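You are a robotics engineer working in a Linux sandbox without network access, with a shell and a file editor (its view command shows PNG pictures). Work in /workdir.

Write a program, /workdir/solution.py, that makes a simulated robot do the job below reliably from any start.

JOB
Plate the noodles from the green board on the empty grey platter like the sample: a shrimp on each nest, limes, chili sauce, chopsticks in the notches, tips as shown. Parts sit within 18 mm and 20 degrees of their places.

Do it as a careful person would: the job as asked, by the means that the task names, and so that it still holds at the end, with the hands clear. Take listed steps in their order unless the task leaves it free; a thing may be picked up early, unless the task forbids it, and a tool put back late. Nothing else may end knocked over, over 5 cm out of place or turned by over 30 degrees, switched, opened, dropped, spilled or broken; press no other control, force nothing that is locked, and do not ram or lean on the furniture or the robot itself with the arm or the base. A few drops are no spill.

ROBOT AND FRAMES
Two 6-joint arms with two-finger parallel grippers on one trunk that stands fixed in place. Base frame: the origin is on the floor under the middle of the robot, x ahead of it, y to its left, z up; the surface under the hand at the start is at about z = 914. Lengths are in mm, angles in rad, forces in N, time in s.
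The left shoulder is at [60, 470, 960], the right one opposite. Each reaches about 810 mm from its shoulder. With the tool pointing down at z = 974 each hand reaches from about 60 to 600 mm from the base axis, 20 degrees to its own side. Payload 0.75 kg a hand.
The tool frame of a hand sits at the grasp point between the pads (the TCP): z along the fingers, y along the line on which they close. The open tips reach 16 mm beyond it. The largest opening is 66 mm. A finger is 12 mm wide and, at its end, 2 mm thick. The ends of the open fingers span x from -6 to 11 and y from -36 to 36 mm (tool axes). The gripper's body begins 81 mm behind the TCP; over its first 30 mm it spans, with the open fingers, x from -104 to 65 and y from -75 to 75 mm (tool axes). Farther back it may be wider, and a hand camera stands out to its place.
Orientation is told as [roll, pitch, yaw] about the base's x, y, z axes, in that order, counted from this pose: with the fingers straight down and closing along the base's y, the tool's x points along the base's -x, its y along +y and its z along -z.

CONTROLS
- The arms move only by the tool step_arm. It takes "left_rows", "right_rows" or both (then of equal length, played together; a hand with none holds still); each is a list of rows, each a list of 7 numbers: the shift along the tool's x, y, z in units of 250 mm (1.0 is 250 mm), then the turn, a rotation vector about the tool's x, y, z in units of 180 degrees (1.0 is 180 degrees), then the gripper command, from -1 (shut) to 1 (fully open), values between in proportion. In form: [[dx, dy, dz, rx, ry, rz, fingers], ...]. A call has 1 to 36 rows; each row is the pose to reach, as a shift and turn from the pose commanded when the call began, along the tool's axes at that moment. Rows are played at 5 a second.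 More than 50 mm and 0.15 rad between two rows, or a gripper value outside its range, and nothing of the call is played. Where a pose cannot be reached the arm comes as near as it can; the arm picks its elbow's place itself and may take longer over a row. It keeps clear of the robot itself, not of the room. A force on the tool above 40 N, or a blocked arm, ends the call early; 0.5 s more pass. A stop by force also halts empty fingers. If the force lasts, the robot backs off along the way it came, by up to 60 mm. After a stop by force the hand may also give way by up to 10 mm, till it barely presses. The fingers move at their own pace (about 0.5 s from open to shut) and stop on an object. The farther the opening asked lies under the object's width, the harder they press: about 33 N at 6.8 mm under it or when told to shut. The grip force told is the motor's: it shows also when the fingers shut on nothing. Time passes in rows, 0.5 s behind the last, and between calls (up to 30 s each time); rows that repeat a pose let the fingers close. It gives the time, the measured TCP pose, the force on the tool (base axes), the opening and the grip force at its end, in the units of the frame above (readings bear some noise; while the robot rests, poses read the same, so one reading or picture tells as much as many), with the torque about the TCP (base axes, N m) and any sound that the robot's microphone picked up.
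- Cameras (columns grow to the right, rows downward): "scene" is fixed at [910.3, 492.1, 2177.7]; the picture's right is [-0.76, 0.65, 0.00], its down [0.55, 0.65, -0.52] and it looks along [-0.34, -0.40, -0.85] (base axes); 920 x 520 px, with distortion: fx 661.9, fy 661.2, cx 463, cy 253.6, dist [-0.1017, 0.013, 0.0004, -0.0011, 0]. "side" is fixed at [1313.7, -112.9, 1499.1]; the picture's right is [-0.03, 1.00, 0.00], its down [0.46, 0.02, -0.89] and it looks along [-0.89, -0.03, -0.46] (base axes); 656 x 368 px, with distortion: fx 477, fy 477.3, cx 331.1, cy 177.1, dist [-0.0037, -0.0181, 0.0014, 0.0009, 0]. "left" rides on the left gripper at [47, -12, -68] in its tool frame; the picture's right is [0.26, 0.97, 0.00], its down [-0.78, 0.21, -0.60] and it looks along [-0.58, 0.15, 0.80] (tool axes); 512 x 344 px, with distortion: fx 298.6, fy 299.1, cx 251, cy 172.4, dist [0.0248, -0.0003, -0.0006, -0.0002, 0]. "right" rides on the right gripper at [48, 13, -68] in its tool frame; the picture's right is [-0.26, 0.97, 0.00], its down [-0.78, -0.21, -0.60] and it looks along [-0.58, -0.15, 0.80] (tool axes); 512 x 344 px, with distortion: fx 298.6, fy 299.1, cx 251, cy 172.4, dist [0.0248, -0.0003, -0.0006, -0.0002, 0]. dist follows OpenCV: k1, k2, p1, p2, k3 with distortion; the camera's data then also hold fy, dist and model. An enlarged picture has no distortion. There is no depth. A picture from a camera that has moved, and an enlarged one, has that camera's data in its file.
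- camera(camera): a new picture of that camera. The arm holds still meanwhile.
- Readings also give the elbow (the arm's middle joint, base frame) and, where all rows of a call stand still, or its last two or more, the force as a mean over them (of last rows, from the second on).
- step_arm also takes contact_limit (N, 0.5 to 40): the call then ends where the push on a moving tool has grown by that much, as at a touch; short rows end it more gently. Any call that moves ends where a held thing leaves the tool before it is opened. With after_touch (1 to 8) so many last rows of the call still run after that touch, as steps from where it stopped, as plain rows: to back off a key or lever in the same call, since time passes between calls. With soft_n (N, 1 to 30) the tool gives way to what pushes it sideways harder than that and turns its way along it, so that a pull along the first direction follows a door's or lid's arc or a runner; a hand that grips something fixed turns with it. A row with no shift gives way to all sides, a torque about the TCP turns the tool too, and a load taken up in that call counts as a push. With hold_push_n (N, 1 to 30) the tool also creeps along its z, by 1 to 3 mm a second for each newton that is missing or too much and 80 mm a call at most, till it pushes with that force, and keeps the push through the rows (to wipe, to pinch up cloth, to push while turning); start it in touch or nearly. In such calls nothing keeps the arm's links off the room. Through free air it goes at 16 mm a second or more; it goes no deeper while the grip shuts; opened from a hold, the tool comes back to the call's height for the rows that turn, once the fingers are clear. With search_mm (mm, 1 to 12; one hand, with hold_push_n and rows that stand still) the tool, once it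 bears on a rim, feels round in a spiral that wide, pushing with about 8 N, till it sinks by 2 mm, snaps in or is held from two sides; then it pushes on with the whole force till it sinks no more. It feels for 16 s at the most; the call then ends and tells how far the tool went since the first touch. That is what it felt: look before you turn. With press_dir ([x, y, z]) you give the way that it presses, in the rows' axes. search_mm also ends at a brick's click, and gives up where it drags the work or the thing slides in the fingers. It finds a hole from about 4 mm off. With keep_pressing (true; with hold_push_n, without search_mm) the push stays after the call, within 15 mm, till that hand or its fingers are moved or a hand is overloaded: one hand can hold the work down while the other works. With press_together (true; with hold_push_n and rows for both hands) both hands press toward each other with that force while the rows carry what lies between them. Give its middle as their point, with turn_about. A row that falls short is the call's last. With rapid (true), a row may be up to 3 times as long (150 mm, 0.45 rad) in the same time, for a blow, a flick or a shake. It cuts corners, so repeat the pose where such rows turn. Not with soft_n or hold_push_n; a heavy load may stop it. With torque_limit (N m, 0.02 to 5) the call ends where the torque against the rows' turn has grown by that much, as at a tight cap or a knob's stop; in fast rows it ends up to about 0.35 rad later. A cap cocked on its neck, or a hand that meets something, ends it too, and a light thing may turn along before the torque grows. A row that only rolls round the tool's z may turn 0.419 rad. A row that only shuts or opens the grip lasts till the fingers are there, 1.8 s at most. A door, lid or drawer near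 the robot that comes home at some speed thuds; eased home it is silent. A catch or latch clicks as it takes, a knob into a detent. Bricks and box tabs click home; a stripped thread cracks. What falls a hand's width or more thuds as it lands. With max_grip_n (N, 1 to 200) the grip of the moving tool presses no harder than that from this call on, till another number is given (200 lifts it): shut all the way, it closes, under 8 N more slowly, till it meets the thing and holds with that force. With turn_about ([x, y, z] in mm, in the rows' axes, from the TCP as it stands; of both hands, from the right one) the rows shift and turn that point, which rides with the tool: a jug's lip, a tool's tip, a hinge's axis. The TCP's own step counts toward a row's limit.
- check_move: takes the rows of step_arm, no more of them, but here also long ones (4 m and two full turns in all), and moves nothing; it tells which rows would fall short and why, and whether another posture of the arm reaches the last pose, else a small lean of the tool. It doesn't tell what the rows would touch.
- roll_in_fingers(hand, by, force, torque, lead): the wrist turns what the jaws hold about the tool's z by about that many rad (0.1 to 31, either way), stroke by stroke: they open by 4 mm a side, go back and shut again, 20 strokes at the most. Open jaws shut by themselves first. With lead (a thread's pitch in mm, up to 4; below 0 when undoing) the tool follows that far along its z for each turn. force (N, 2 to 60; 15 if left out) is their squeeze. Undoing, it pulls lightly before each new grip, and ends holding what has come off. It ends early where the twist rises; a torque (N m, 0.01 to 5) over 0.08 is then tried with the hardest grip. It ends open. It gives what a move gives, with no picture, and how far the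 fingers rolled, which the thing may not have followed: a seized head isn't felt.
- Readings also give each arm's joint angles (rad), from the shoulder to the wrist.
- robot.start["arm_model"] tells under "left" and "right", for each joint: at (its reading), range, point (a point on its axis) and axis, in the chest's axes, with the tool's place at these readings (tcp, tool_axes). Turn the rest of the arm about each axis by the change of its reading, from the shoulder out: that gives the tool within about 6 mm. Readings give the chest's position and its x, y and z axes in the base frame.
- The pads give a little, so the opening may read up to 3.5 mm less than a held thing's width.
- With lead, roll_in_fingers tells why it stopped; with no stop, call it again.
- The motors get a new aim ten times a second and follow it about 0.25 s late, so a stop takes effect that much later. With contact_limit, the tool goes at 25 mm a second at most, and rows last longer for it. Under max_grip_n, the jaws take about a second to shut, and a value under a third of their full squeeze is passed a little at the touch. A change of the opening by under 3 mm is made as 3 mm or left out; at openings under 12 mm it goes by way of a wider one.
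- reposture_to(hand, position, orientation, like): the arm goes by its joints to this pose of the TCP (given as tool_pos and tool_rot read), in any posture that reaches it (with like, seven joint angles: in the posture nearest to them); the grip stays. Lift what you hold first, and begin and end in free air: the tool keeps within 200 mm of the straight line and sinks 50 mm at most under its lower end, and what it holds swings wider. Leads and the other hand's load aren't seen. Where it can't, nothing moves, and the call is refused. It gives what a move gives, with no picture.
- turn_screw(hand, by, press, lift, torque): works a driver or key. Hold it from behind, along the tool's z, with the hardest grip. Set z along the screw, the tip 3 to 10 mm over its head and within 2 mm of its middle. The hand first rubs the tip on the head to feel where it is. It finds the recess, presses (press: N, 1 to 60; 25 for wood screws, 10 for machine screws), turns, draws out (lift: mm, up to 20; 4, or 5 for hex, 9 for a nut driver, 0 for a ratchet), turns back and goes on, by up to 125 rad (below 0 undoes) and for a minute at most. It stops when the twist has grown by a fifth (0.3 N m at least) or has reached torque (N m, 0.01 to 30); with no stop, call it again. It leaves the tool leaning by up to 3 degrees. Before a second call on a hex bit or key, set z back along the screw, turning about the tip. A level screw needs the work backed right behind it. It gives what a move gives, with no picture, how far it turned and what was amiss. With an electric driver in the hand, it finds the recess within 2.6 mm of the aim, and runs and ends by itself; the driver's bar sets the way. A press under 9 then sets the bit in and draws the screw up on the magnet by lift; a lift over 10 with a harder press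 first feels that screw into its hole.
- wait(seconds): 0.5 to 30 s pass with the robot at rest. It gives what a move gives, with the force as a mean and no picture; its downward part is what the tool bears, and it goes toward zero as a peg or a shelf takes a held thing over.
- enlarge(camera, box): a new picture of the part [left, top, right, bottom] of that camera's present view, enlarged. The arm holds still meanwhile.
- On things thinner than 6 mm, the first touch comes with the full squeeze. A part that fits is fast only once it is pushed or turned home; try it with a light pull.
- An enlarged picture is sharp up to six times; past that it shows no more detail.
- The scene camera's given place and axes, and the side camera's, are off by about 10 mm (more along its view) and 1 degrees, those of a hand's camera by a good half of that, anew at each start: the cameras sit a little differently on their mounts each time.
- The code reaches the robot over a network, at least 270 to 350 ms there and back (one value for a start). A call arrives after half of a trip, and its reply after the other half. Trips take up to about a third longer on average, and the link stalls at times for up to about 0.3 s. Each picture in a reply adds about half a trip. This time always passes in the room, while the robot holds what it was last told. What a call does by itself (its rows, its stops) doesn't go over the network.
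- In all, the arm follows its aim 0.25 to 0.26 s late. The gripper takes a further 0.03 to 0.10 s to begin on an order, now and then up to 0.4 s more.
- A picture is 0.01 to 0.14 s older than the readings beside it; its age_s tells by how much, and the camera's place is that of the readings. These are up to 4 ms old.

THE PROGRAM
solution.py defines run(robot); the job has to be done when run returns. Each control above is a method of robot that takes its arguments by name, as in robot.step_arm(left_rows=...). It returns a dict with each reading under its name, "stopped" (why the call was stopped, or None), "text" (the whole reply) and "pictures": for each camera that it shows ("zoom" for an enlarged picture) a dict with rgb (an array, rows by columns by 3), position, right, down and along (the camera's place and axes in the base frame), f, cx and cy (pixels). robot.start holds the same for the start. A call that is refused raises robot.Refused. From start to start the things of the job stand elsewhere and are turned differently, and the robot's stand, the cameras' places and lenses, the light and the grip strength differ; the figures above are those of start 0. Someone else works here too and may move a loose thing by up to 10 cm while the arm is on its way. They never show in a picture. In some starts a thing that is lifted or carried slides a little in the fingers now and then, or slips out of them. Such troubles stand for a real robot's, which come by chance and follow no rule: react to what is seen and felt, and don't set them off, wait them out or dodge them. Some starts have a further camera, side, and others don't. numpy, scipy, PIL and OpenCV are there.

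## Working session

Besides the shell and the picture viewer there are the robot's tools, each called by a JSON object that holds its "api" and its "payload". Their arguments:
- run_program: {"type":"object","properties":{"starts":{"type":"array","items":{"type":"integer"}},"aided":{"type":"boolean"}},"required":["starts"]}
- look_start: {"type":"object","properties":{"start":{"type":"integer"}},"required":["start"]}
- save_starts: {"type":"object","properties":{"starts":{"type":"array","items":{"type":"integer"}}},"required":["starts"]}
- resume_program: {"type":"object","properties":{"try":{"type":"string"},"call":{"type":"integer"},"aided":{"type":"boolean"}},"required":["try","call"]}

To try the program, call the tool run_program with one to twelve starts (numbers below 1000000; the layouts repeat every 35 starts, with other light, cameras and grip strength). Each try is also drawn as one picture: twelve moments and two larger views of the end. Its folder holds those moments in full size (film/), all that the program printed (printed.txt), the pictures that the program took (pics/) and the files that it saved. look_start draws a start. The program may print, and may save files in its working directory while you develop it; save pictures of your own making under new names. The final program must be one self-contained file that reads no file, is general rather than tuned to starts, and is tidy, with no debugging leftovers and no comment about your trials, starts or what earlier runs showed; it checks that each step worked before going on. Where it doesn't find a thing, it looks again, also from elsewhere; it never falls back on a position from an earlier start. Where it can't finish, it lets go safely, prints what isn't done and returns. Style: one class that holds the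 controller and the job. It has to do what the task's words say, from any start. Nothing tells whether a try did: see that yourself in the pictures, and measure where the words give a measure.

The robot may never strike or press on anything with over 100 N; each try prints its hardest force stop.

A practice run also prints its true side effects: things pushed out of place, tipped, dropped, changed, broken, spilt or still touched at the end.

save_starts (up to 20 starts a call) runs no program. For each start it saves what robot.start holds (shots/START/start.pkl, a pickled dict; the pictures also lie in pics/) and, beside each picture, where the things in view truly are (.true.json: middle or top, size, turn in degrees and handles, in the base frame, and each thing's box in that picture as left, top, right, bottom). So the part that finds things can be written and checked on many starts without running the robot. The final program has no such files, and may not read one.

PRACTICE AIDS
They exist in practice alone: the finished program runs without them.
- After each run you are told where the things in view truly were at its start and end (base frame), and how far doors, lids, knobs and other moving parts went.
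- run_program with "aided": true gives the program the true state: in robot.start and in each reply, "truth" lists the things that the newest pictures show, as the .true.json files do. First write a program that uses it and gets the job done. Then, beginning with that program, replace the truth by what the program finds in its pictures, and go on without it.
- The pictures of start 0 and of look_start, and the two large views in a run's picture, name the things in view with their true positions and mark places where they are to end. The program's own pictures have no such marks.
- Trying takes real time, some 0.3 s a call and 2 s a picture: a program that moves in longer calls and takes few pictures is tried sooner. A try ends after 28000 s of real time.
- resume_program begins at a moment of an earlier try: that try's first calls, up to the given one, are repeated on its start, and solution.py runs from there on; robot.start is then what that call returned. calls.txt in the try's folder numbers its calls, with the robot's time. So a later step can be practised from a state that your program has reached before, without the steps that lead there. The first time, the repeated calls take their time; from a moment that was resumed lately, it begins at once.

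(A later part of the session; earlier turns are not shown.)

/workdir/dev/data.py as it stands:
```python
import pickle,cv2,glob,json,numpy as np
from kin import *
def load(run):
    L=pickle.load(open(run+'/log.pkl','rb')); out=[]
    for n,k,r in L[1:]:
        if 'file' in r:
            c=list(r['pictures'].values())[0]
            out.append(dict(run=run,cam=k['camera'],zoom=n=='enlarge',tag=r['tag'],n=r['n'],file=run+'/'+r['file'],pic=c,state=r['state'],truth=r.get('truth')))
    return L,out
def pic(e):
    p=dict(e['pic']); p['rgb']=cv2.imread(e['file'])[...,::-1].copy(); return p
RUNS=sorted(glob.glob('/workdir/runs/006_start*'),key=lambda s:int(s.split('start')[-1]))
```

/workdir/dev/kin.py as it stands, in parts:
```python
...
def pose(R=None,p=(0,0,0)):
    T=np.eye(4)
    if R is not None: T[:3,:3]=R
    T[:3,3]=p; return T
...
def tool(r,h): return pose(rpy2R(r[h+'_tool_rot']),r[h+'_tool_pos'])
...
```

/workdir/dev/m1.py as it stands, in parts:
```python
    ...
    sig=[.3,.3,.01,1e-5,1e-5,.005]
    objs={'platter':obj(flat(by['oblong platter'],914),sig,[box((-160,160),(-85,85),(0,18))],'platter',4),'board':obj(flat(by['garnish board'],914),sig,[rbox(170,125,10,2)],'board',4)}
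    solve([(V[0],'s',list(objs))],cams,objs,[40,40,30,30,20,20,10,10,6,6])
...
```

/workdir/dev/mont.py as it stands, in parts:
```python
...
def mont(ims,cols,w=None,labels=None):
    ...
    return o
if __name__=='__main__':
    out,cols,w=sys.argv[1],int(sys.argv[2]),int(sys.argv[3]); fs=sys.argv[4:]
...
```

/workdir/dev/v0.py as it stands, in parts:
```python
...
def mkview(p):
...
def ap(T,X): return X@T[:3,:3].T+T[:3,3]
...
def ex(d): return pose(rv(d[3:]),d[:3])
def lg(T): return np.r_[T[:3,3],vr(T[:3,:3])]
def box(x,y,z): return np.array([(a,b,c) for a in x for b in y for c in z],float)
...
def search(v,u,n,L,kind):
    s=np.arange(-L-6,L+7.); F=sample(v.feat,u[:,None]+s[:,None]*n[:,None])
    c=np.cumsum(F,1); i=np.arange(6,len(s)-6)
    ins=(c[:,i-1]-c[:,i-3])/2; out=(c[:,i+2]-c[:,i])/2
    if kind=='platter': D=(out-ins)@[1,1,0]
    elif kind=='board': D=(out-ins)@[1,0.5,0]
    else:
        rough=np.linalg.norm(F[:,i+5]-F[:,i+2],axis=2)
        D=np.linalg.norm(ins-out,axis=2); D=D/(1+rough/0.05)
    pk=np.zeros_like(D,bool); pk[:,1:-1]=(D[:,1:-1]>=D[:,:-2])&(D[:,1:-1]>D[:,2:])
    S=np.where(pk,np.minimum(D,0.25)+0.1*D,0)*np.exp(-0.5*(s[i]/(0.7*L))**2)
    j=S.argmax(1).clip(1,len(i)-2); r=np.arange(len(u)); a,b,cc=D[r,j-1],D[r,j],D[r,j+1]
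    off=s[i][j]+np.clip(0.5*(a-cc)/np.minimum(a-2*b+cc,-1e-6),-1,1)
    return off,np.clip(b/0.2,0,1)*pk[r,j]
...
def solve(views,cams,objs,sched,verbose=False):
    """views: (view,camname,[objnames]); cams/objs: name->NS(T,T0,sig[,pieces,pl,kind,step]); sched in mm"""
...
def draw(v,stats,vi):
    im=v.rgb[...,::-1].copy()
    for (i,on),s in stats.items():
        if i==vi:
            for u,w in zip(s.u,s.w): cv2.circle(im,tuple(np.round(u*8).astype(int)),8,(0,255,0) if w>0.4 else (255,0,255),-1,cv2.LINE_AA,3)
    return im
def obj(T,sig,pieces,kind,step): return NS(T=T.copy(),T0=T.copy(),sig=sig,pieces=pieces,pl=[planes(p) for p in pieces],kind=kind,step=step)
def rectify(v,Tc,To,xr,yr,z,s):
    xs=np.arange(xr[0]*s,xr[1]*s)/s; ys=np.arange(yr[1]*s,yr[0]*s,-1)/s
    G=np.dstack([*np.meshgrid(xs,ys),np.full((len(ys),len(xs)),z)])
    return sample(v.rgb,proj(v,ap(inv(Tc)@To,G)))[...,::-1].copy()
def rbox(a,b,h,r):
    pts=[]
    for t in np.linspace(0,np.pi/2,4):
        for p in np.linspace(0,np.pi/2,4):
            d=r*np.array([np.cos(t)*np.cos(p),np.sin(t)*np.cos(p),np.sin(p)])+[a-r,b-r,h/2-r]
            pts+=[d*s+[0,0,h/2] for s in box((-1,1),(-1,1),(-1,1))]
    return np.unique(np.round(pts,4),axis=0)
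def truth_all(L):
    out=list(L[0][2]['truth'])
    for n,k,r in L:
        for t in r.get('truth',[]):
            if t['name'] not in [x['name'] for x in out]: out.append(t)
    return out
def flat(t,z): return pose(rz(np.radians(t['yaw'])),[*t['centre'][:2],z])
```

```bash
cd /workdir/dev; cat > m5.py <<'E'
from v0 import *
D=pickle.load(open('m4.pkl','rb'))[:7]
def gn(f,x,it=10):
    for _ in range(it):
        r,p=f(x); r0=np.r_[r,p]; J=np.array([(np.concatenate(f(x+e*1e-5))-r0)/1e-5 for e in np.eye(len(x))]).T
        w=np.r_[1/(1+(r/1.5)**2),np.ones(len(p))]
        x=x-np.linalg.solve(J.T@(J*w[:,None]),J.T@(w*r0))
    return x,f(x)
def f(y):
    r=[]; g=y[:10]; p=[g/np.array(free)]
    for i,(cams,objs,V,st) in enumerate(D):
        x=y[10+12*i:10+12*i+12]; Tc=cams['s'].T@ex(x[:6])
        for (vi,on),s in st.items():
            k=int(on=='board'); o=objs[on]; To=o.T0@pose(rz(x[8+3*k]),[x[6+3*k],x[7+3*k],0]); m=(s.w>.35)&(np.arange(len(s.w))%2==0)
            X=s.X[m]*(1+g[3*k:3*k+3]/[[320,170,18],[340,250,10]][k])
            C=ap(inv(Tc)@To,X); v=V[vi]; q=C[:,:2]/C[:,2:]; u=q*v.f*(1+g[8])*(1+g[9]*np.sum(q*q,1,keepdims=True))+v.c
            r.append((np.sum((u-s.u[m])*s.n[m],1)-s.off[m]-g[6+k])/0.6)
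        p.append(x[6:12]/[sp,sp,.003,sp,sp,.003])
    return np.concatenate(r),np.concatenate(p)
for sp,free in((.1,[5]*8+[1e-6]*2),(.1,[5]*8+[.1]*2),(3,[5,1e-3]+[5]*6+[1e-6]*2)):
    y,(r,p)=gn(f,np.zeros(10+12*len(D)),7)
    print('shared',np.round(y[:10],3),'mad',np.median(abs(r))*.6)
    print(np.round(y[10:].reshape(-1,12)[:,6:]*[1,1,57,1,1,57],1).tolist())
E
python3 m5.py
```

```text
shared [-1.919 -0.785 -1.47  -0.183 -0.163 -1.189 -0.099  0.572 -0.     0.   ] mad 0.1786599791135993
[[0.0, -0.2, -0.4, -0.2, 0.0, 0.5], [0.0, -0.0, -0.4, -0.0, 0.0, 0.5], [-0.1, 0.2, 0.4, 0.2, 0.1, 0.8], [-0.4, 0.4, 0.6, 0.5, 0.1, 0.4], [-0.1, -0.5, 0.9, -0.5, -0.0, -0.0], [0.0, -0.2, 0.6, -0.2, 0.0, -0.1], [-0.0, 0.0, -0.2, 0.0, -0.0, 0.1]]
shared [-1.863 -0.719 -1.451 -0.37  -0.212 -1.129 -0.096  0.572 -0.     0.004] mad 0.17857138447218224
[[0.0, -0.1, -0.3, -0.1, 0.0, 0.5], [0.0, -0.0, -0.4, -0.0, 0.0, 0.5], [-0.1, 0.2, 0.4, 0.2, 0.1, 0.8], [-0.4, 0.3, 0.6, 0.5, 0.1, 0.4], [-0.1, -0.5, 0.9, -0.5, -0.0, -0.0], [0.0, -0.2, 0.6, -0.2, 0.0, -0.1], [-0.0, 0.0, -0.2, 0.0, -0.0, 0.1]]
shared [ 0.276 -0.    -0.543  1.868  1.055 -0.099 -0.037  0.565 -0.     0.   ] mad 0.17050633010871313
[[0.1, -1.5, -0.4, -1.4, 0.3, 0.4], [1.4, -0.8, -0.4, -1.5, 0.5, 0.4], [-2.2, -1.5, -0.2, -1.5, 2.2, 0.2], [-0.9, -1.6, 0.1, -0.9, 1.6, -0.1], [-1.8, -1.8, 0.5, -2.2, 1.3, -0.5], [-0.5, -2.2, 0.3, -2.1, 0.8, -0.3], [1.4, -0.1, -0.2, -1.4, 0.0, 0.2]]
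```

```bash
cd /workdir/dev; cat > m6.py <<'E'
from v0 import *; from mont import mont
res=pickle.load(open('m1.pkl','rb')); out={}
def grid(im,xr,yr,s,g=10):
    im=im.copy()
    for x in range(int(np.ceil(xr[0]/g))*g,int(xr[1]),g):
        for y in range(int(np.ceil(yr[0]/g))*g,int(yr[1]),g):
            cv2.circle(im,(int((x-xr[0])*s),int((yr[1]-y)*s)),2 if x%50==0 and y%50==0 else 1,(255,255,0),-1)
        if x%20==0: cv2.putText(im,str(x),(int((x-xr[0])*s)-8,im.shape[0]-4),0,.4,(0,255,0),1)
    for y in range(int(np.ceil(yr[0]/g))*g,int(yr[1]),g):
        if y%20==0: cv2.putText(im,str(y),(2,int((yr[1]-y)*s)+4),0,.4,(0,255,0),1)
    return im
if __name__=='__main__':
  ims=[]
  for run in RUNS:
    L,P=load(run); cams,objs=res[run]; tr=truth_all(L)
    V=[mkview(pic(e)) for e in P if e['cam']=='scene']
    objs['platter']=obj(objs['platter'].T0,[1,1,.01,1e-5,1e-5,.01],[box((-159.3,159.3),(-84.7,84.7),(1.2,17.8))],'platter',4)
    objs['board']=obj(objs['board'].T0,[1,1,.01,1e-5,1e-5,.01],[rbox(170,125,9,2)+[0,0,1]],'board',4)
    st=solve([(v,'s',list(objs)) for v in V[1:]],cams,objs,[20,15,12,12,8,8,6,6,4,4,2,2,1,1])
    print(run[-7:],[np.round(lg(inv(o.T0)@o.T)[[0,1,5]]*[1,1,57],1) for o in objs.values()],np.mean(np.concatenate([s.w for s in st.values()])>.4))
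    out[run]=(cams,objs)
    for yr in((70,95),(-95,-70)):
        ims.append(grid(rectify(V[3],cams['s'].T,objs['platter'].T,(95,165),yr,18,6),(95,165),yr,6))
  pickle.dump(out,open('m6.pkl','wb'))
  cv2.imwrite('a.png',mont(ims,4))
E
python3 m6.py
```

```text
_start0 [array([ 0.1, -0.3, -0.3]), array([-0.4, -0.1,  0.5])] 0.92230296254891
_start3 [array([ 0.2, -0.1, -0.4]), array([-0.3,  0. ,  0.5])] 0.90815627141878
_start7 [array([ 0.1, -0.5, -0.3]), array([-0.5, -0.1,  0.2])] 0.8442115292996665
_start9 [array([ 1.1, -2.6,  1.1]), array([-2.7,  0.4,  0.5])] 0.528957528957529
start12 [array([-0.6, -0.8,  0.8]), array([-1. ,  0.3, -0.2])] 0.86652977412731
start20 [array([ 0. , -0.9,  0.5]), array([-0.9,  0.1, -0.1])] 0.8890173410404625
start28 [array([ 0.4,  0. , -0.2]), array([-0.4, -0. ,  0.1])] 0.8815911193339501
start31 [array([-0.3, -0.4,  0.1]), array([-0.5,  0. , -0.1])] 0.7848101265822784
```

View /workdir/dev/a.png

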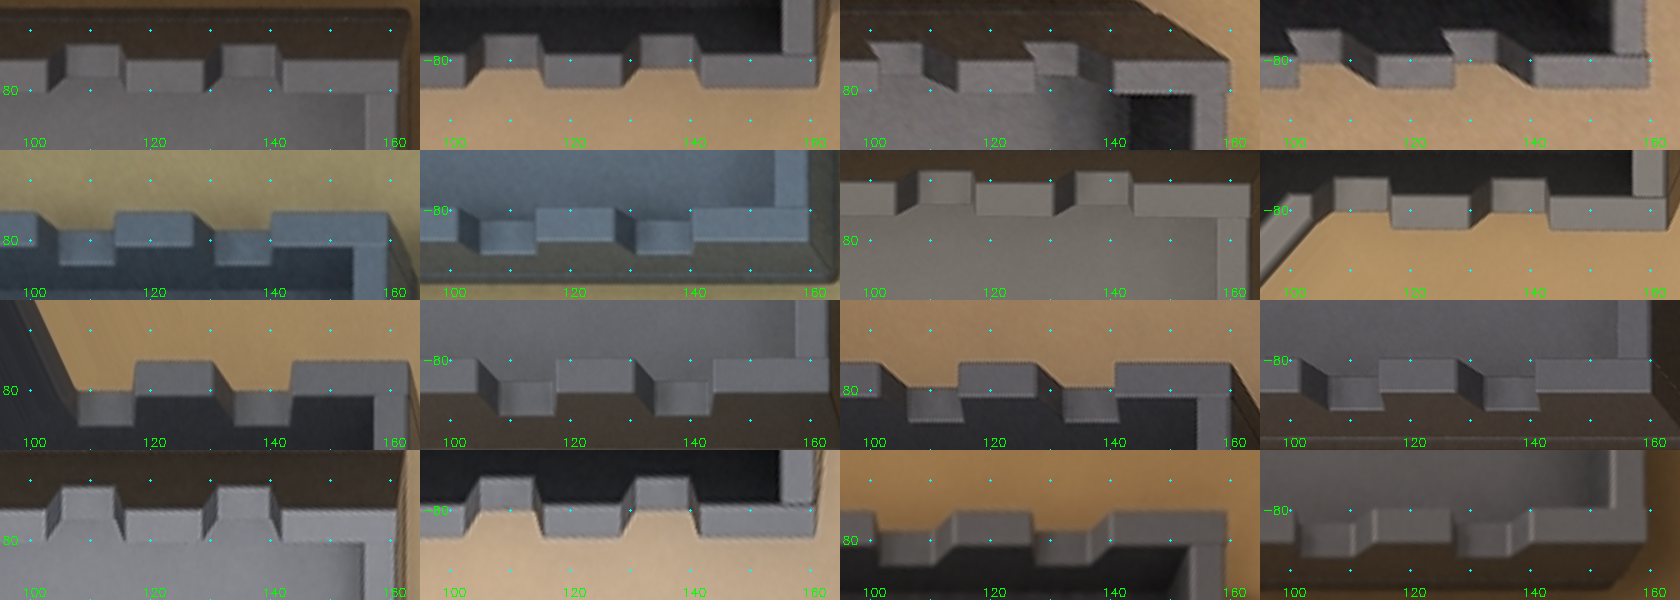

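```bash
cd /workdir/dev; python3 - <<'E'
import re
s=open('m6.py').read()
s=s.replace("[box((-159.3,159.3),(-84.7,84.7),(1.2,17.8))]","[box((-160,160),(-85,85),(17.9,18))]").replace("rbox(170,125,9,2)+[0,0,1]","rbox(170,125,10,2)")
s=s.replace("    out[run]=","""    for k in objs:
        S=[x for (i,on),x in st.items() if on==k]; mm=np.concatenate([x.mm for x in S]); w=np.concatenate([x.w for x in S]); X=np.vstack([x.X for x in S])
        print('   ',k,[round(float(np.median(mm[m&(w>.3)])),2) for m in(X[:,0]>159,X[:,0]<-159,(X[:,1]>84)&(abs(X[:,0])<159),(X[:,1]<-84)&(abs(X[:,0])<159))],end='')
    print()
    out[run]=""")
open('m6.py','w').write(s)
s=open('v0.py').read()
s=s.replace("    if kind=='platter': D=(out-ins)@[1,1,0]","    if kind=='platter': D=(out-ins)@[1,1,0]; D=np.minimum(D,0.2)*np.exp(-np.maximum((ins@[1,1,0])-np.percentile(ins@[1,1,0],15)-0.15,0)/0.1)+0.1*D")
open('v0.py','w').write(s)
E
python3 m6.py
```

```text
_start0 [array([ 0.3, -0.2, -0.5]), array([-0.3, -0.3,  0.3])] 0.9144960362400906
    platter [0.23, 0.41, -0.02, -0.17]    board [0.01, -0.0, -0.06, -0.1]
_start3 [array([ 0.2,  0. , -0.4]), array([-0.2, -0.1,  0.4])] 0.909217877094972
    platter [-0.18, -0.15, 0.12, 0.2]    board [0.04, 0.02, -0.05, -0.07]
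_start7 [array([ 0.2, -1.4, -0.3]), array([-1.4, -0.2,  0.2])] 0.8578947368421053
    platter [0.17, 0.52, 0.08, 0.16]    board [-0.02, -0.0, -0.15, -0.11]
_start9 [array([ 0.5, -0.5,  0.2]), array([-0.7, -0.1, -0.1])] 0.8205723124516628
    platter [0.2, 0.31, -0.01, 0.0]    board [-0.01, -0.08, -0.05, -0.12]
start12 [array([-0.2, -1.7,  0.4]), array([-1.7, -0.3, -0.5])] 0.8693849343469247
    platter [0.08, 0.4, 0.14, 0.21]    board [-0.05, -0.03, -0.08, -0.16]
start20 [array([ 0.4, -2. ,  0.3]), array([-2.1, -0.1, -0.2])] 0.8797909407665505
    platter [0.15, 0.34, 0.06, 0.13]    board [-0.04, -0.0, -0.08, -0.1]
start28 [array([ 1. ,  0.1, -0.3]), array([-1. , -0.1, -0.1])] 0.8616175783076204
    platter [0.23, -0.01, 0.25, 0.33]    board [-0.03, -0.04, -0.15, -0.24]
start31 [array([-0.9, -1.3,  0.1]), array([-1.6,  0. ,  0. ])] 0.8068124046771734
    platter [-0.09, 0.39, 0.26, 0.08]    board [-0.0, 0.01, -0.05, -0.13]
```

```bash
cd /workdir/dev; cat > m7.py <<'E'
from v0 import *; from mont import mont; from m6 import grid
res=pickle.load(open('m6.pkl','rb')); rows={k:[] for k in('shrimp','wedge','nest','dish')}
for run in RUNS:
    L,P=load(run); cams,objs=res[run]; tr=L[0][2]['truth']
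    items=[t for t in tr if t['name'].split()[-1] in rows and 'sample' not in t['name']]
    E=[e for e in P if e['cam']=='scene'][5:]
    for t,e in zip(items,E):
        k=t['name'].split()[-1]
        if t['tilt'] or len(rows[k])>=6 or (k!='dish' and len(rows[k])>RUNS.index(run)+0): continue
        v=mkview(pic(e)); z=t['foot_top_z'][0]+{'shrimp':7,'wedge':0,'nest':30,'dish':22}[k]
        im=grid(rectify(v,cams['s'].T,flat(t,z),(-38,38),(-38,38),0,4),(-38,38),(-38,38),4)
        c=(inv(flat(t,z))@cams['s'].T)[:3,3]; d=c[:2]/c[2]*10*4; cv2.line(im,(270,30),(int(270+d[0]),int(30-d[1])),(0,0,255),2); cv2.circle(im,(270,30),3,(0,0,255),-1)
        rows[k].append(im)
cv2.imwrite('a.png',np.vstack([mont(r,6) for r in rows.values()]))
E
python3 m7.py
```

```text
(no output)
```

View /workdir/dev/a.png

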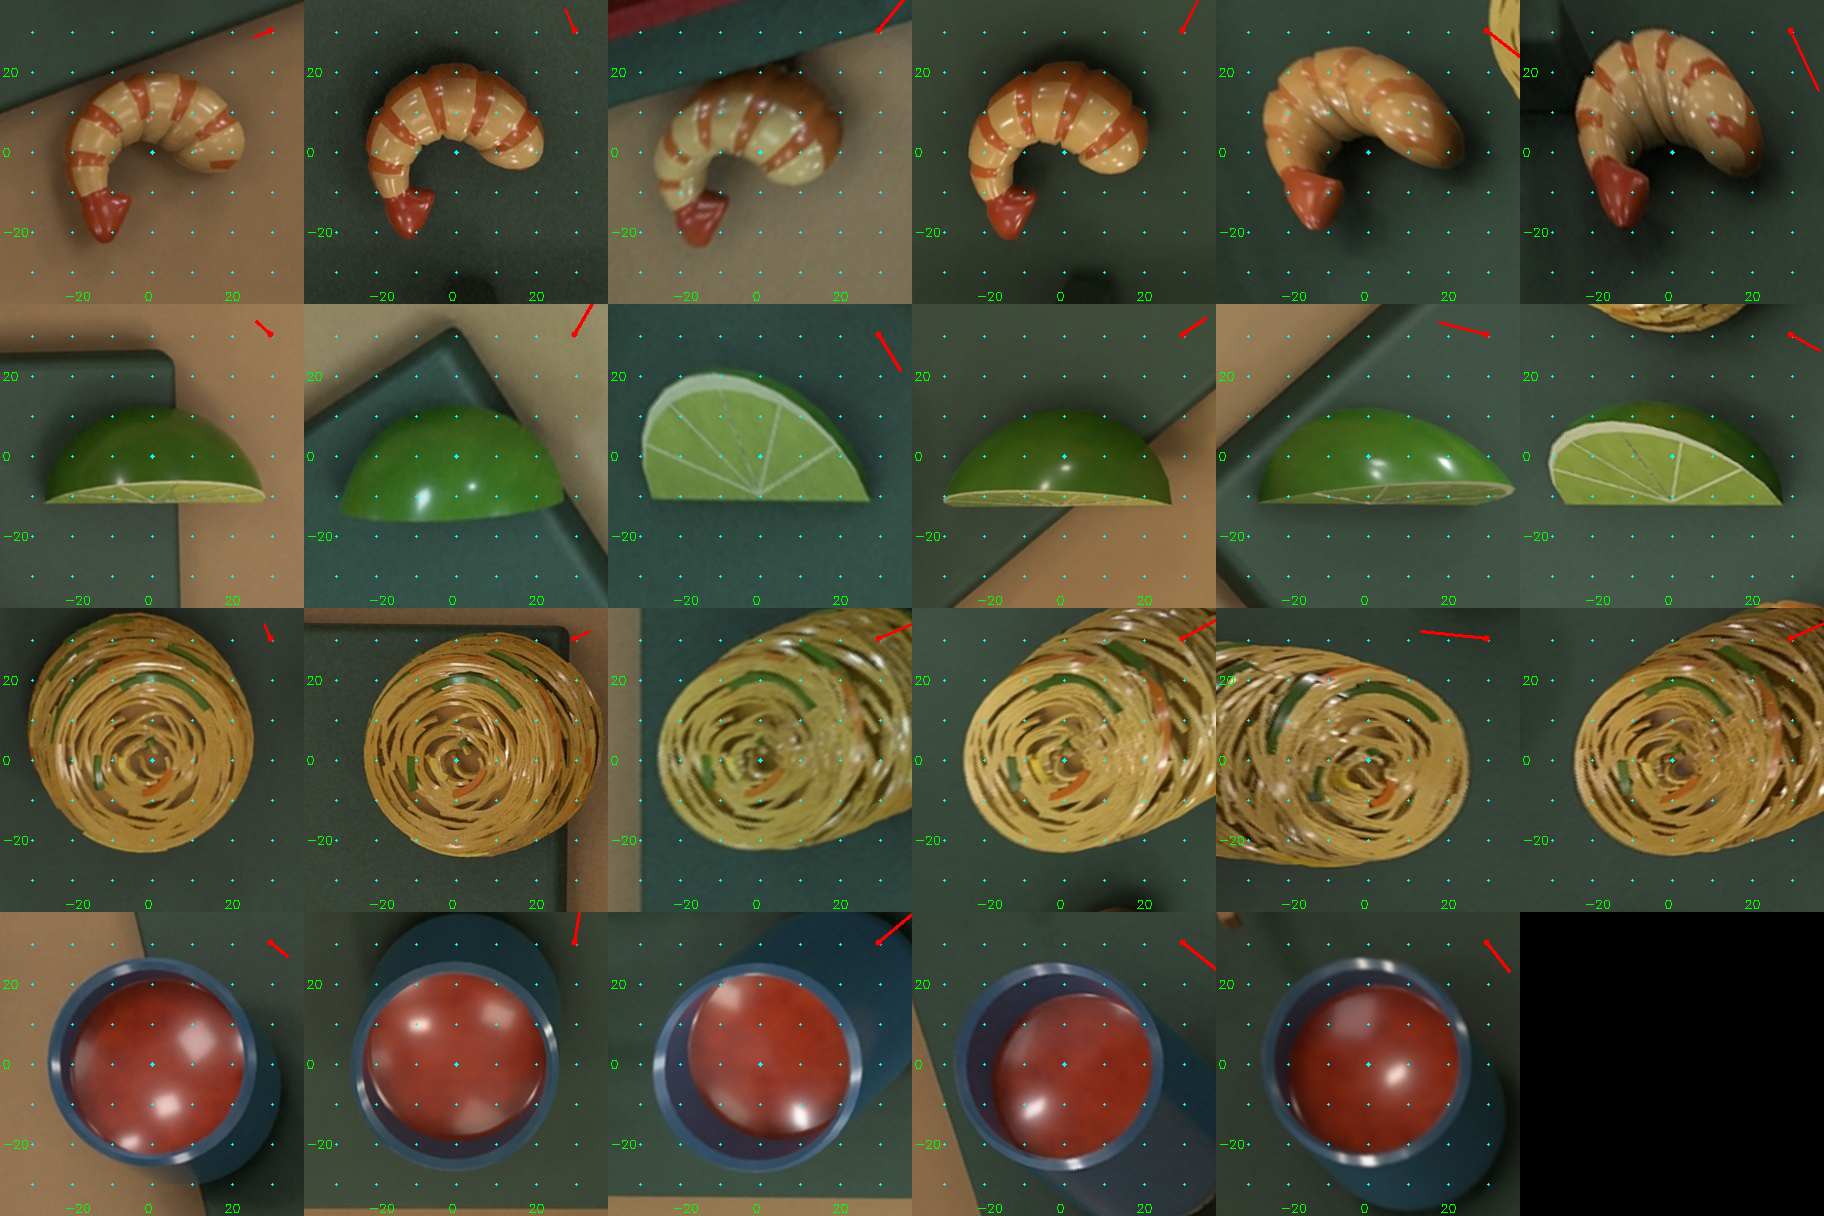

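```bash
cd /workdir/dev; cat > shapes0.py <<'E'
from v0 import *
def lathe(prof,n=28):
    a=np.arange(n)*2*np.pi/n; return np.vstack([np.c_[r*np.cos(a),r*np.sin(a),np.full(n,z)] for r,z in prof])
def ball(n=70):
    i=np.arange(n)+.5; z=1-2*i/n; a=i*2.39996; return np.c_[np.sqrt(1-z*z)*np.cos(a),np.sqrt(1-z*z)*np.sin(a),z]*1.02
PAR=dict(
 nest=[24,27,28,27,25,22.5],
 dish=[23.5,25,25.7,26],
 wedge=[27,24,60,-12],
 shrimp=[15.5,3,7,7, 9,10,7,7, 0,12.5,7,7, -8.5,10.5,6.5,6.5, -14.5,4,5.8,5.8, -16.5,-3,5,5, -15,-9.5,4.2,4.2, -12.5,-13.5,5,4, -11.5,-20,5,1.5, -7,-12,5,1.5],
 chop=[4,4,2.2,50],
 platter=[160,85,18],board=[170,125,10])
def build(k,p):
    if k=='nest': return [lathe(zip(p,[0,4,11,19,26,30]))]
    if k=='dish': return [lathe(zip(p,[0,3,10,22]))]
    if k=='wedge':
        t=np.linspace(0,np.pi,17); return [np.vstack([np.c_[p[0]*np.cos(t),p[3]+p[1]*np.sin(t)*np.cos(a),p[1]*np.sin(t)*np.sin(a)][(0 if a==0 else 1):(17 if a==0 else 16)] for a in np.radians(p[2])*np.linspace(0,1,6)])]
    if k=='shrimp':
        S=[ball()*q[3]+q[:3] for q in np.reshape(p,(-1,4))]
        return [np.vstack(S[i:i+2]) for i in range(6)]+[np.vstack(S[7:])]
    if k=='chop':
        sq=lambda y,r: box((-r,r),(y,),(4-r,4+r))
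        return [np.vstack([sq(-110,p[0]),sq(110-p[3],p[1]),sq(110,p[2])])]
    if k=='platter': return [box((-p[0],p[0]),(-p[1],p[1]),(p[2]-.1,p[2]))]
    if k=='board': return [rbox(p[0],p[1],p[2],2)]
KIND={'noodle nest':'nest','chili sauce dish':'dish','lime wedge':'wedge','jumbo shrimp':'shrimp','red chopstick':'chop'}
HALF={'nest':15,'dish':11,'wedge':10.4,'shrimp':7,'chop':4}
E
cat > m8.py <<'E'
from shapes0 import *; from mont import mont
import copy,sys
res=pickle.load(open('m6.pkl','rb'))
def score(st): 
    w=np.concatenate([s.w for s in st.values()]+[[0]]); return np.sum(w>.35)-0.5*np.sum(w<=.35)
for run in RUNS[int(sys.argv[1])::2]:
    L,P=load(run); cams,objs=res[run]; tr=L[0][2]['truth']
    V=[mkview(pic(e)) for e in P if e['cam']=='scene']
    fix={'s':NS(T=cams['s'].T,T0=cams['s'].T,sig=[1e-3]*3+[1e-6]*3)}
    for o in objs.values(): o.T0=o.T.copy(); o.sig=[1e-3]*3+[1e-6]*3
    j=5
    for i,t in enumerate(tr):
        if t['name'] not in KIND: continue
        k=KIND[t['name']]; v=V[1] if k=='chop' else V[j]; j+=k!='chop'; best=None
        for d in (np.arange(8)*np.pi/4 if t['tilt'] else [0]):
            T=pose(rv(np.radians(t['tilt'])*np.array([np.cos(d),np.sin(d),0]))@rz(np.radians(t['yaw'])),t['centre'])@pose(None,[0,0,-HALF[k]])
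            o=obj(T,[3,3,2,.2,.2,.1] if t['tilt'] else [2,2,.01,1e-4,1e-4,.02],build(k,PAR[k]),'item',2 if k!='chop' else 5)
            st=solve([(v,'s',['o'])],fix,{'o':o},[4,3,3,2,2,1.5,1,1]); sc=score(st)
            if best is None or sc>best[0]: best=(sc,o)
        o=best[1]; o.shape=k; o.tilted=t['tilt']>0; o.T0=o.T.copy(); o.sig=[1e-3]*3+[1e-6]*3; objs[f'{k}{i}']=o
    use=[k for k,o in objs.items() if not getattr(o,'tilted',0)]
    out=[]; ims=[]
    for h in('left','right'):
        E=[e for e in P if e['cam']==h and not e['zoom']]; W=[mkview(pic(e)) for e in E]
        g=np.array([cv2.GaussianBlur(v.rgb,(0,0),1).astype(float).max(2) for v in W[1:]]); dark=(np.percentile(g,85,axis=0)<75).astype(np.uint8)
        block=cv2.dilate(dark,np.ones((9,9),np.uint8)); corr=np.eye(4)
        for e,v in zip(E[1:],W[1:]):
            v.block=block; best=None
            for a in [(0,0,0)]+[(x,y,0) for x in(-.06,0,.06) for y in(-.06,0,.06) if x or y]+[(0,0,.06),(0,0,-.06)]:
                c={'h':NS(T=v.T@corr@pose(rv(a)),T0=v.T,sig=[15,15,15,.08,.08,.08])}
                st=solve([(v,'h',use)],c,{k:objs[k] for k in use},[14,10,10,7,5,3,2]); sc=score(st); n=sum(len(s.w) for s in st.values())
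                if best is None or sc>best[0]: best=(sc,c,n)
                if sc>0.6*n and n>100: break
            c=best[1]; st=solve([(v,'h',use)],c,objs,[2,1.5,1,1]); w=np.concatenate([s.w for s in st.values()]+[[0]])
            inl=np.mean(w>.35)
            if inl>.6: corr=inv(v.T)@c['h'].T
            out.append(dict(h=h,e=e,Tn=v.T,T=c['h'].T,P=c['h'].P,inl=inl,n=len(w),block=block)); ims.append(draw(v,st,0))
    print(run[-7:],[round(o['inl'],2) for o in out],flush=True)
    pickle.dump((cams,objs,out),open(f'm8_{run.split("start")[-1]}.pkl','wb')); cv2.imwrite(f'm8_{run.split("start")[-1]}.png',mont(ims,6,310))
E
export OMP_NUM_THREADS=1 OPENBLAS_NUM_THREADS=1; time (python3 m8.py 0 > o0.txt 2>&1 & python3 m8.py 1 > o1.txt 2>&1; wait); cat o0.txt o1.txt | sed 's/np.float64//g'
```

```text
_start0 [(0.74), (0.52), (0.59), (0.94), (0.62), (0.52), (0.61), (0.65), (0.77), (0.55), (0.94), (0.96), (0.94), (0.94), (0.95), (0.75), (0.94), (0.76), (0.58), (0.79), (0.73), (0.82), (0.65), (0.56), (0.85), (0.81), (0.87), (0.82)]
_start7 [(0.65), (0.68), (0.96), (0.59), (0.8), (0.78), (0.63), (0.62), (0.8), (0.69), (0.95), (0.93), (0.94), (0.92), (0.69), (0.64), (0.29), (0.69), (0.85), (0.96), (0.69), (0.66), (0.92), (0.73), (0.91), (0.91), (0.84), (0.5)]
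start12 [(0.82), (0.0), (0.75), (0.85), (0.79), (0.89), (0.7), (0.94), (0.71), (0.85), (0.96), (0.99), (0.91), (0.88), (0.92), (0.93), (0.94), (0.73), (0.88), (0.64), (0.74), (0.87), (0.93), (0.69), (0.92), (0.92), (0.93), (0.87)]
start28 [(0.67), (0.87), (0.56), (0.61), (0.88), (0.6), (0.53), (0.57), (0.89), (0.73), (0.97), (0.99), (0.93), (0.76), (0.79), (0.33), (0.94), (0.64), (0.59), (0.61), (0.82), (0.91), (0.99), (0.91), (0.73), (0.89), (0.76), (0.91)]
_start3 [(0.98), (0.85), (0.49), (0.55), (0.74), (0.66), (0.59), (0.97), (0.55), (0.0), (0.91), (0.91), (0.87), (0.68), (0.64), (0.92), (0.59), (0.63), (0.86), (0.96), (0.56), (0.99), (0.86), (0.85), (0.63), (0.88), (0.9), (0.6)]
_start9 [(0.61), (0.72), (0.57), (0.78), (0.0), (0.75), (0.62), (0.64), (0.54), (0.49), (0.96), (0.96), (0.92), (0.96), (0.57), (0.94), (0.93), (0.92), (0.84), (0.59), (0.92), (0.87), (0.89), (0.88), (0.29), (0.89), (0.76), (0.85)]
start20 [(0.62), (0.65), (0.6), (0.54), (0.65), (0.76), (0.73), (0.52), (0.49), (0.68), (0.84), (0.95), (0.94), (0.82), (0.98), (0.7), (0.82), (0.91), (0.67), (0.92), (0.98), (0.51), (0.81), (0.35), (0.79), (0.9), (0.25), (0.91)]
start31 [(0.69), (0.68), (0.61), (0.6), (0.51), (0.87), (0.94), (0.61), (0.84), (0.97), (0.86), (0.83), (0.79), (0.99), (0.95), (0.35), (0.96), (0.8), (0.92), (0.44), (0.81), (0.98), (0.77), (0.95)]
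real	5m18.066s
user	9m38.325s
sys	0m2.734s
```

```bash
cd /workdir/dev; python3 -c "
import cv2
a=cv2.imread('m8_0.png'); cv2.imwrite('a.png',a[:832])"
```

```text
(no output)
```

View /workdir/dev/a.png

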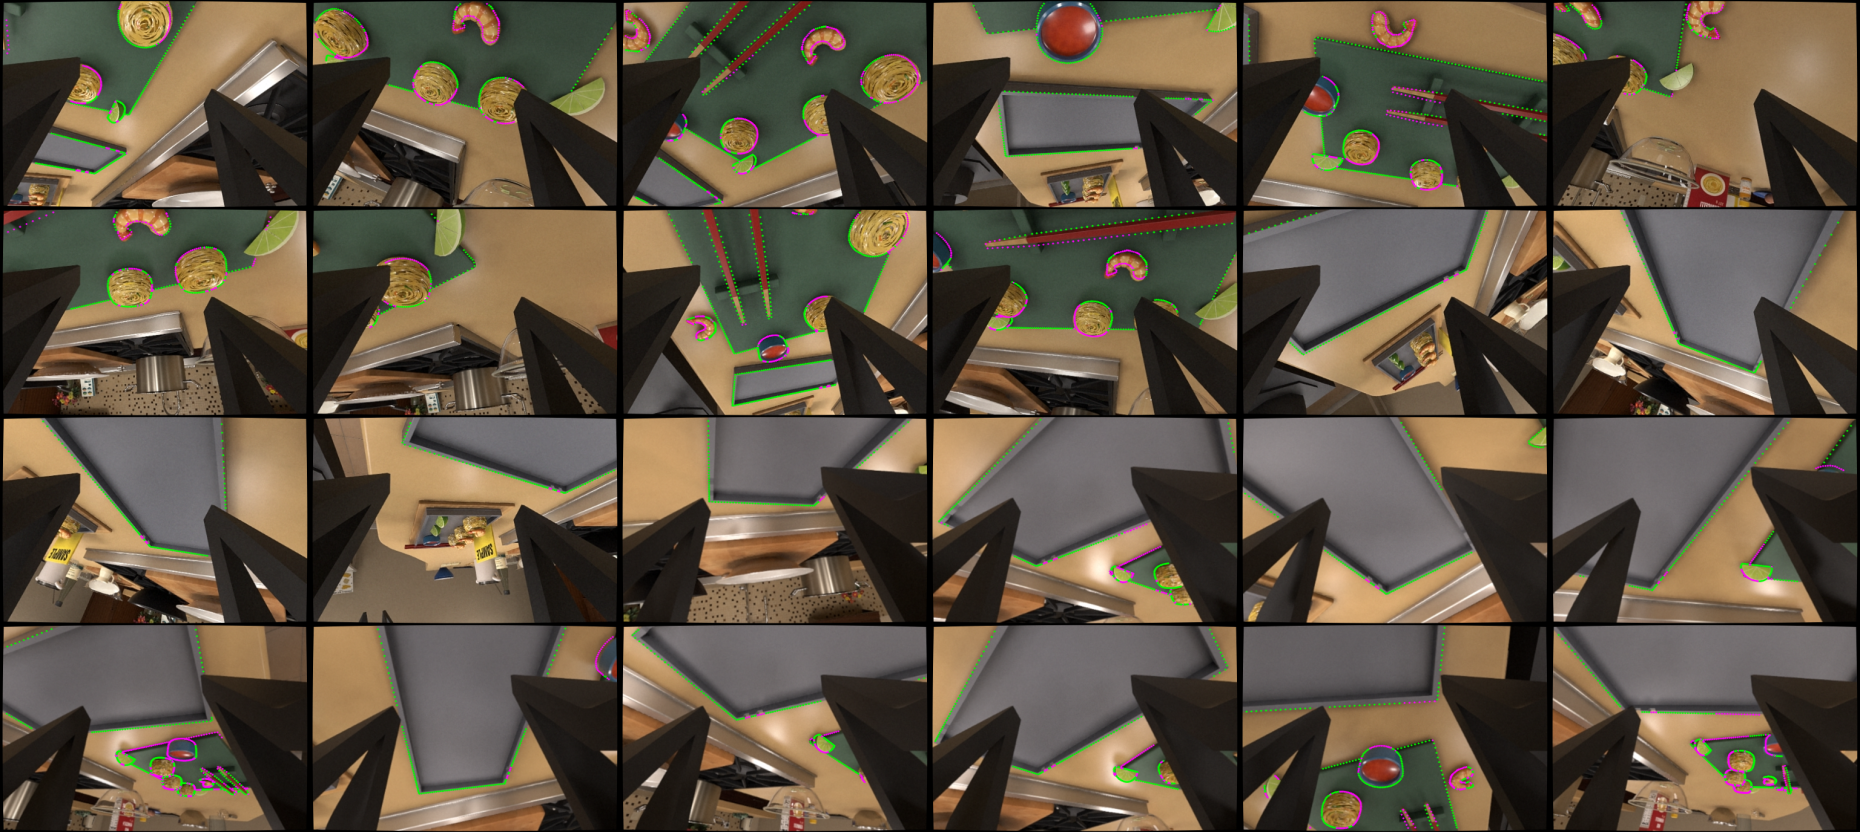

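```bash
cd /workdir/dev; cat > m9.py <<'E'
from shapes0 import *
np.set_printoptions(linewidth=200,suppress=True,precision=1)
def gn(f,x,it=8):
    for _ in range(it):
        r,p=f(x); r0=np.r_[r,p]; J=np.array([(np.concatenate(f(x+e*1e-5))-r0)/1e-5 for e in np.eye(len(x))]).T
        n=np.linalg.norm(r.reshape(-1,6),axis=1); w=np.r_[np.repeat(1/(1+(n/4)**2),6),np.ones(len(p))]
        x=x-np.linalg.solve(J.T@(J*w[:,None]),J.T@(w*r0))
    return x,f(x)
MOUNT={'left':[47,-12,-68],'right':[48,13,-68]}
for s in (0,3,7,9,12,20,28,31):
    cams,objs,out=pickle.load(open(f'm8_{s}.pkl','rb'))
    for h in('left','right'):
        O=[o for o in out if o['h']==h and o['inl']>.55 and o['n']>100]
        for o in O:
            o['tool']=tool(o['e']['state'],h); o['q']=ik(h,o['tool'])[0]; o['X']=inv(o['tool'])@o['Tn']
            o['W']=np.linalg.cholesky(np.linalg.inv(o['P']*9+np.diag([1,1,1,2.5e-5,2.5e-5,2.5e-5]))).T
        if s==0:
            for o in O:
                d=lg(inv(o['tool'])@o['T']@inv(o['X'])); print(np.degrees(o['q'][[0,1,3,4,5,6]]).round(0),d[:3],np.degrees(d[3:]))
        def res(x):
            R=[]
            for o in O:
                dq=np.zeros(7); dq[[0,1,3,4,5,6]]=x[:6]
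                T=pose(None,x[12:15])@fk0(h,o['q']+dq)@o['X']@ex(x[6:12]); R.append(lg(inv(o['T'])@T))
            return np.array(R)
        def f(x): return np.concatenate([o['W']@r for o,r in zip(O,res(x))]),x/np.array([.05]*6+[6,6,6,.01,.01,.01,3,3,1])
        x,(r,p)=gn(f,np.zeros(15)); R=res(x)
        print(s,h,len(O),'dq',np.degrees(x[:6]),'eye',x[6:9],np.degrees(x[9:12]),'base',x[12:],'| res',np.median(abs(R),0)*[1,1,1,57,57,57])
E
python3 m9.py
```

```text
[ 26.  21.  59.   6.  86. -50.] [ 5.1  2.3 -1.9] [-0.7  0.4 -0. ]
[ 37.   8.  79.   1.  90. -15.] [2.6 3.6 2.5] [-0.2  0.4  0.1]
[ 52.  26.  61.   1.  75. -51.] [0.4 1.5 2.8] [-0.7  0.1 -0.3]
[57. 14. 72. -1. 89. 57.] [2.9 2.8 1.9] [-0.3  0.7  0. ]
[ 39.  -9. 114. -21.  48.  17.] [ 3.5 -0.5  9.2] [-2.  -1.1 -0.1]
[ 11.  -6. 110.   3.  48. -35.] [ 5.7 -4.2 -2.3] [-3.9 -0.4 -0.3]
[ 37.  -5.  99.  -1.  69. -69.] [2.9 1.8 1.9] [-0.5  0.2 -0.1]
[ 37.  -5. 100.   0.  67.  16.] [0.3 0.3 1.5] [-0.6  0.8 -0.3]
[ 60.  39.  40. -11.  68. -63.] [0.5 3.6 1.4] [-0.6  0.3 -0.3]
[64. 39. 45. -1. 65. 37.] [2.2 1.2 1. ] [-0.2  0.3 -0.2]
[62. 33. 53.  1. 64. 18.] [1.6 1.5 1. ] [ 0.   0.3 -0.1]
0 left 11 dq [ 0.  -0.1 -0.1  0.2 -0.1  0. ] eye [ 2.2 -2.9  2.7] [0.4 0.5 0.3] base [-0.5  1.3  0.1] | res [0.8 0.6 0.8 0.2 0.2 0.1]
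[ 39.   3.  96.  -2.  67. -15.] [ 0.4  6.4 -6.8] [-0.1 -0.2  0.5]
[44. 35. 43.  1. 99. 75.] [ 0.3  5.1 -7.7] [-0.9  0.1  0.6]
[44. 22. 68.  2. 84.  8.] [-2.7  4.4 -4.7] [-0.5 -0.4  0.6]
[ 47. -12. 113.  -4.  54. -25.] [-0.8  4.1 -8.8] [-0.8  0.   0.5]
[45.  4. 90. -1. 76. 40.] [ 1.3  4.5 -8.3] [-1.2 -0.2  0.5]
[ 33.   8.  87.  -1.  60. -32.] [-1.9  9.2 -7.7] [0.6 0.3 1. ]
[43.  3. 96. -3. 66. -3.] [-0.3  5.  -8.3] [-0.5 -0.1  0.5]
[ 50.  27.  60.   0.  93. -40.] [-1.9  5.6 -6.8] [-0.3  0.7  0.5]
[ 29.   5.  91.  10.  63. -60.] [-0.8  0.2 -1.2] [-0.4 -0.6 -0.1]
[ 33.  29.  53.  -1.  79. -35.] [-1.1  9.4 -9.7] [1.  0.5 1. ]
[41.  8. 84.  5. 67. 49.] [-2.1  6.2 -8.1] [-0.7  0.2  0.8]
[ 33.  20.  71.   3.  73. -15.] [ 0.7 10.9 -8.4] [ 1.  -0.2  1.1]
[33. 15. 80.  4. 61. 13.] [-0.1  6.6 -7.8] [-0.1 -0.3  0.8]
0 right 13 dq [ 0.1  0.  -0.  -0.1 -0.4  0.7] eye [ 4.3  4.2 -6.5] [0.4 0.4 0.3] base [-0.6 -0.9  0.2] | res [1.7 1.1 0.8 0.2 0.3 0.2]
3 left 8 dq [ 0.8 -0.2 -0.3 -2.8 -0.1 -0.8] eye [  3.1   1.  -11.7] [-0.  -0.1 -0. ] base [-1.6 -1.2  0. ] | res [2.8 2.7 1.2 0.6 0.6 0.3]
3 right 6 dq [ 0.1 -0.3  1.1  0.2 -1.6  0.4] eye [-0.1  3.5  1.8] [-0.5  0.2  0.2] base [-0.3 -3.2 -0.1] | res [1.5 1.5 1.7 0.1 0.1 0.1]
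7 left 12 dq [-0.1  0.3 -0.6 -0.3 -0.2 -3.3] eye [ 0.4  0.3 -1.8] [-0.6 -0.4 -0.2] base [-4.4 -0.5  0.1] | res [0.9 1.8 1.4 0.4 0.1 0.2]
7 right 8 dq [ 0.6 -0.   0.1 -2.3 -0.1  0.8] eye [-1.8  2.3  1.4] [-0.3  0.2  0.2] base [-0.2 -0.2  0. ] | res [1.2 1.4 2.  0.3 0.2 0.1]
9 left 7 dq [ 0.3 -0.1 -0.1 -1.   0.  -2.6] eye [ 6.2 -2.1 -5. ] [-0.  -0.3 -0.2] base [-0.6  1.1  0.1] | res [1.3 1.3 1.2 0.1 0.2 0.1]
9 right 4 dq [ 1.8 -0.   0.4 -4.1 -1.2 -1.9] eye [ 4.3  0.7 -0.1] [-0.1  0.  -0.1] base [0.2 0.8 0.1] | res [0.5 3.2 2.3 0.8 0.3 0.1]
12 left 8 dq [ 0.4 -0.3  0.1 -1.6  0.9 -5.4] eye [-3.4  2.1 10.1] [-0.2 -0.1  0.2] base [ 0.6 -0.6 -0.1] | res [0.4 1.  1.  0.2 0.1 0.1]
12 right 10 dq [ 0.   0.4 -0.5 -2.1  2.8 -0.4] eye [0.4 0.5 4.7] [0.3 0.1 0. ] base [2.7 0.8 0.1] | res [0.9 1.2 0.6 0.2 0.1 0.1]
20 left 10 dq [-1.  -0.2 -0.5  3.4  1.8 -0.2] eye [  0.4   1.6 -12.7] [-0.7 -0.  -0. ] base [3.1 5.2 0.2] | res [1.7 1.8 1.2 0.3 0.4 0.1]
20 right 6 dq [ 0.8 -0.3  0.2 -1.8 -0.9 -1.1] eye [-3.1  0.8 -2.4] [-0.1  0.2  0.1] base [-1.  -0.7 -0. ] | res [1.4 3.2 3.7 0.7 0.2 0.1]
28 left 12 dq [-0.5 -0.1 -0.1  2.1 -0.4 -1.1] eye [-1.2 -4.5 -8.8] [-0.7  0.   0.1] base [-1.5  2.4  0. ] | res [3.2 2.3 0.7 0.5 0.3 0.3]
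28 right 9 dq [ 0.7  0.5 -0.4 -2.4  1.8  2.6] eye [-6.7  3.9 -4.4] [-0.4 -0.4 -0.1] base [2.9 1.  0.1] | res [2.6 0.6 0.3 0.1 0.5 0.2]
31 left 6 dq [-0.3  0.1  0.   0.8  0.1  1.6] eye [ 0.8 -1.1  2. ] [-0.1 -0.1 -0.1] base [-0.4  2.1 -0. ] | res [2.1 1.1 1.7 0.2 0.3 0.1]
31 right 8 dq [ 0.2 -1.2  1.6 -0.5 -3.   2.6] eye [ 1.7 -1.1 -1.2] [ 0.1 -0.2 -0. ] base [-3.6  0.1 -0.1] | res [1.2 1.  0.4 0.2 0.2 0.2]
```

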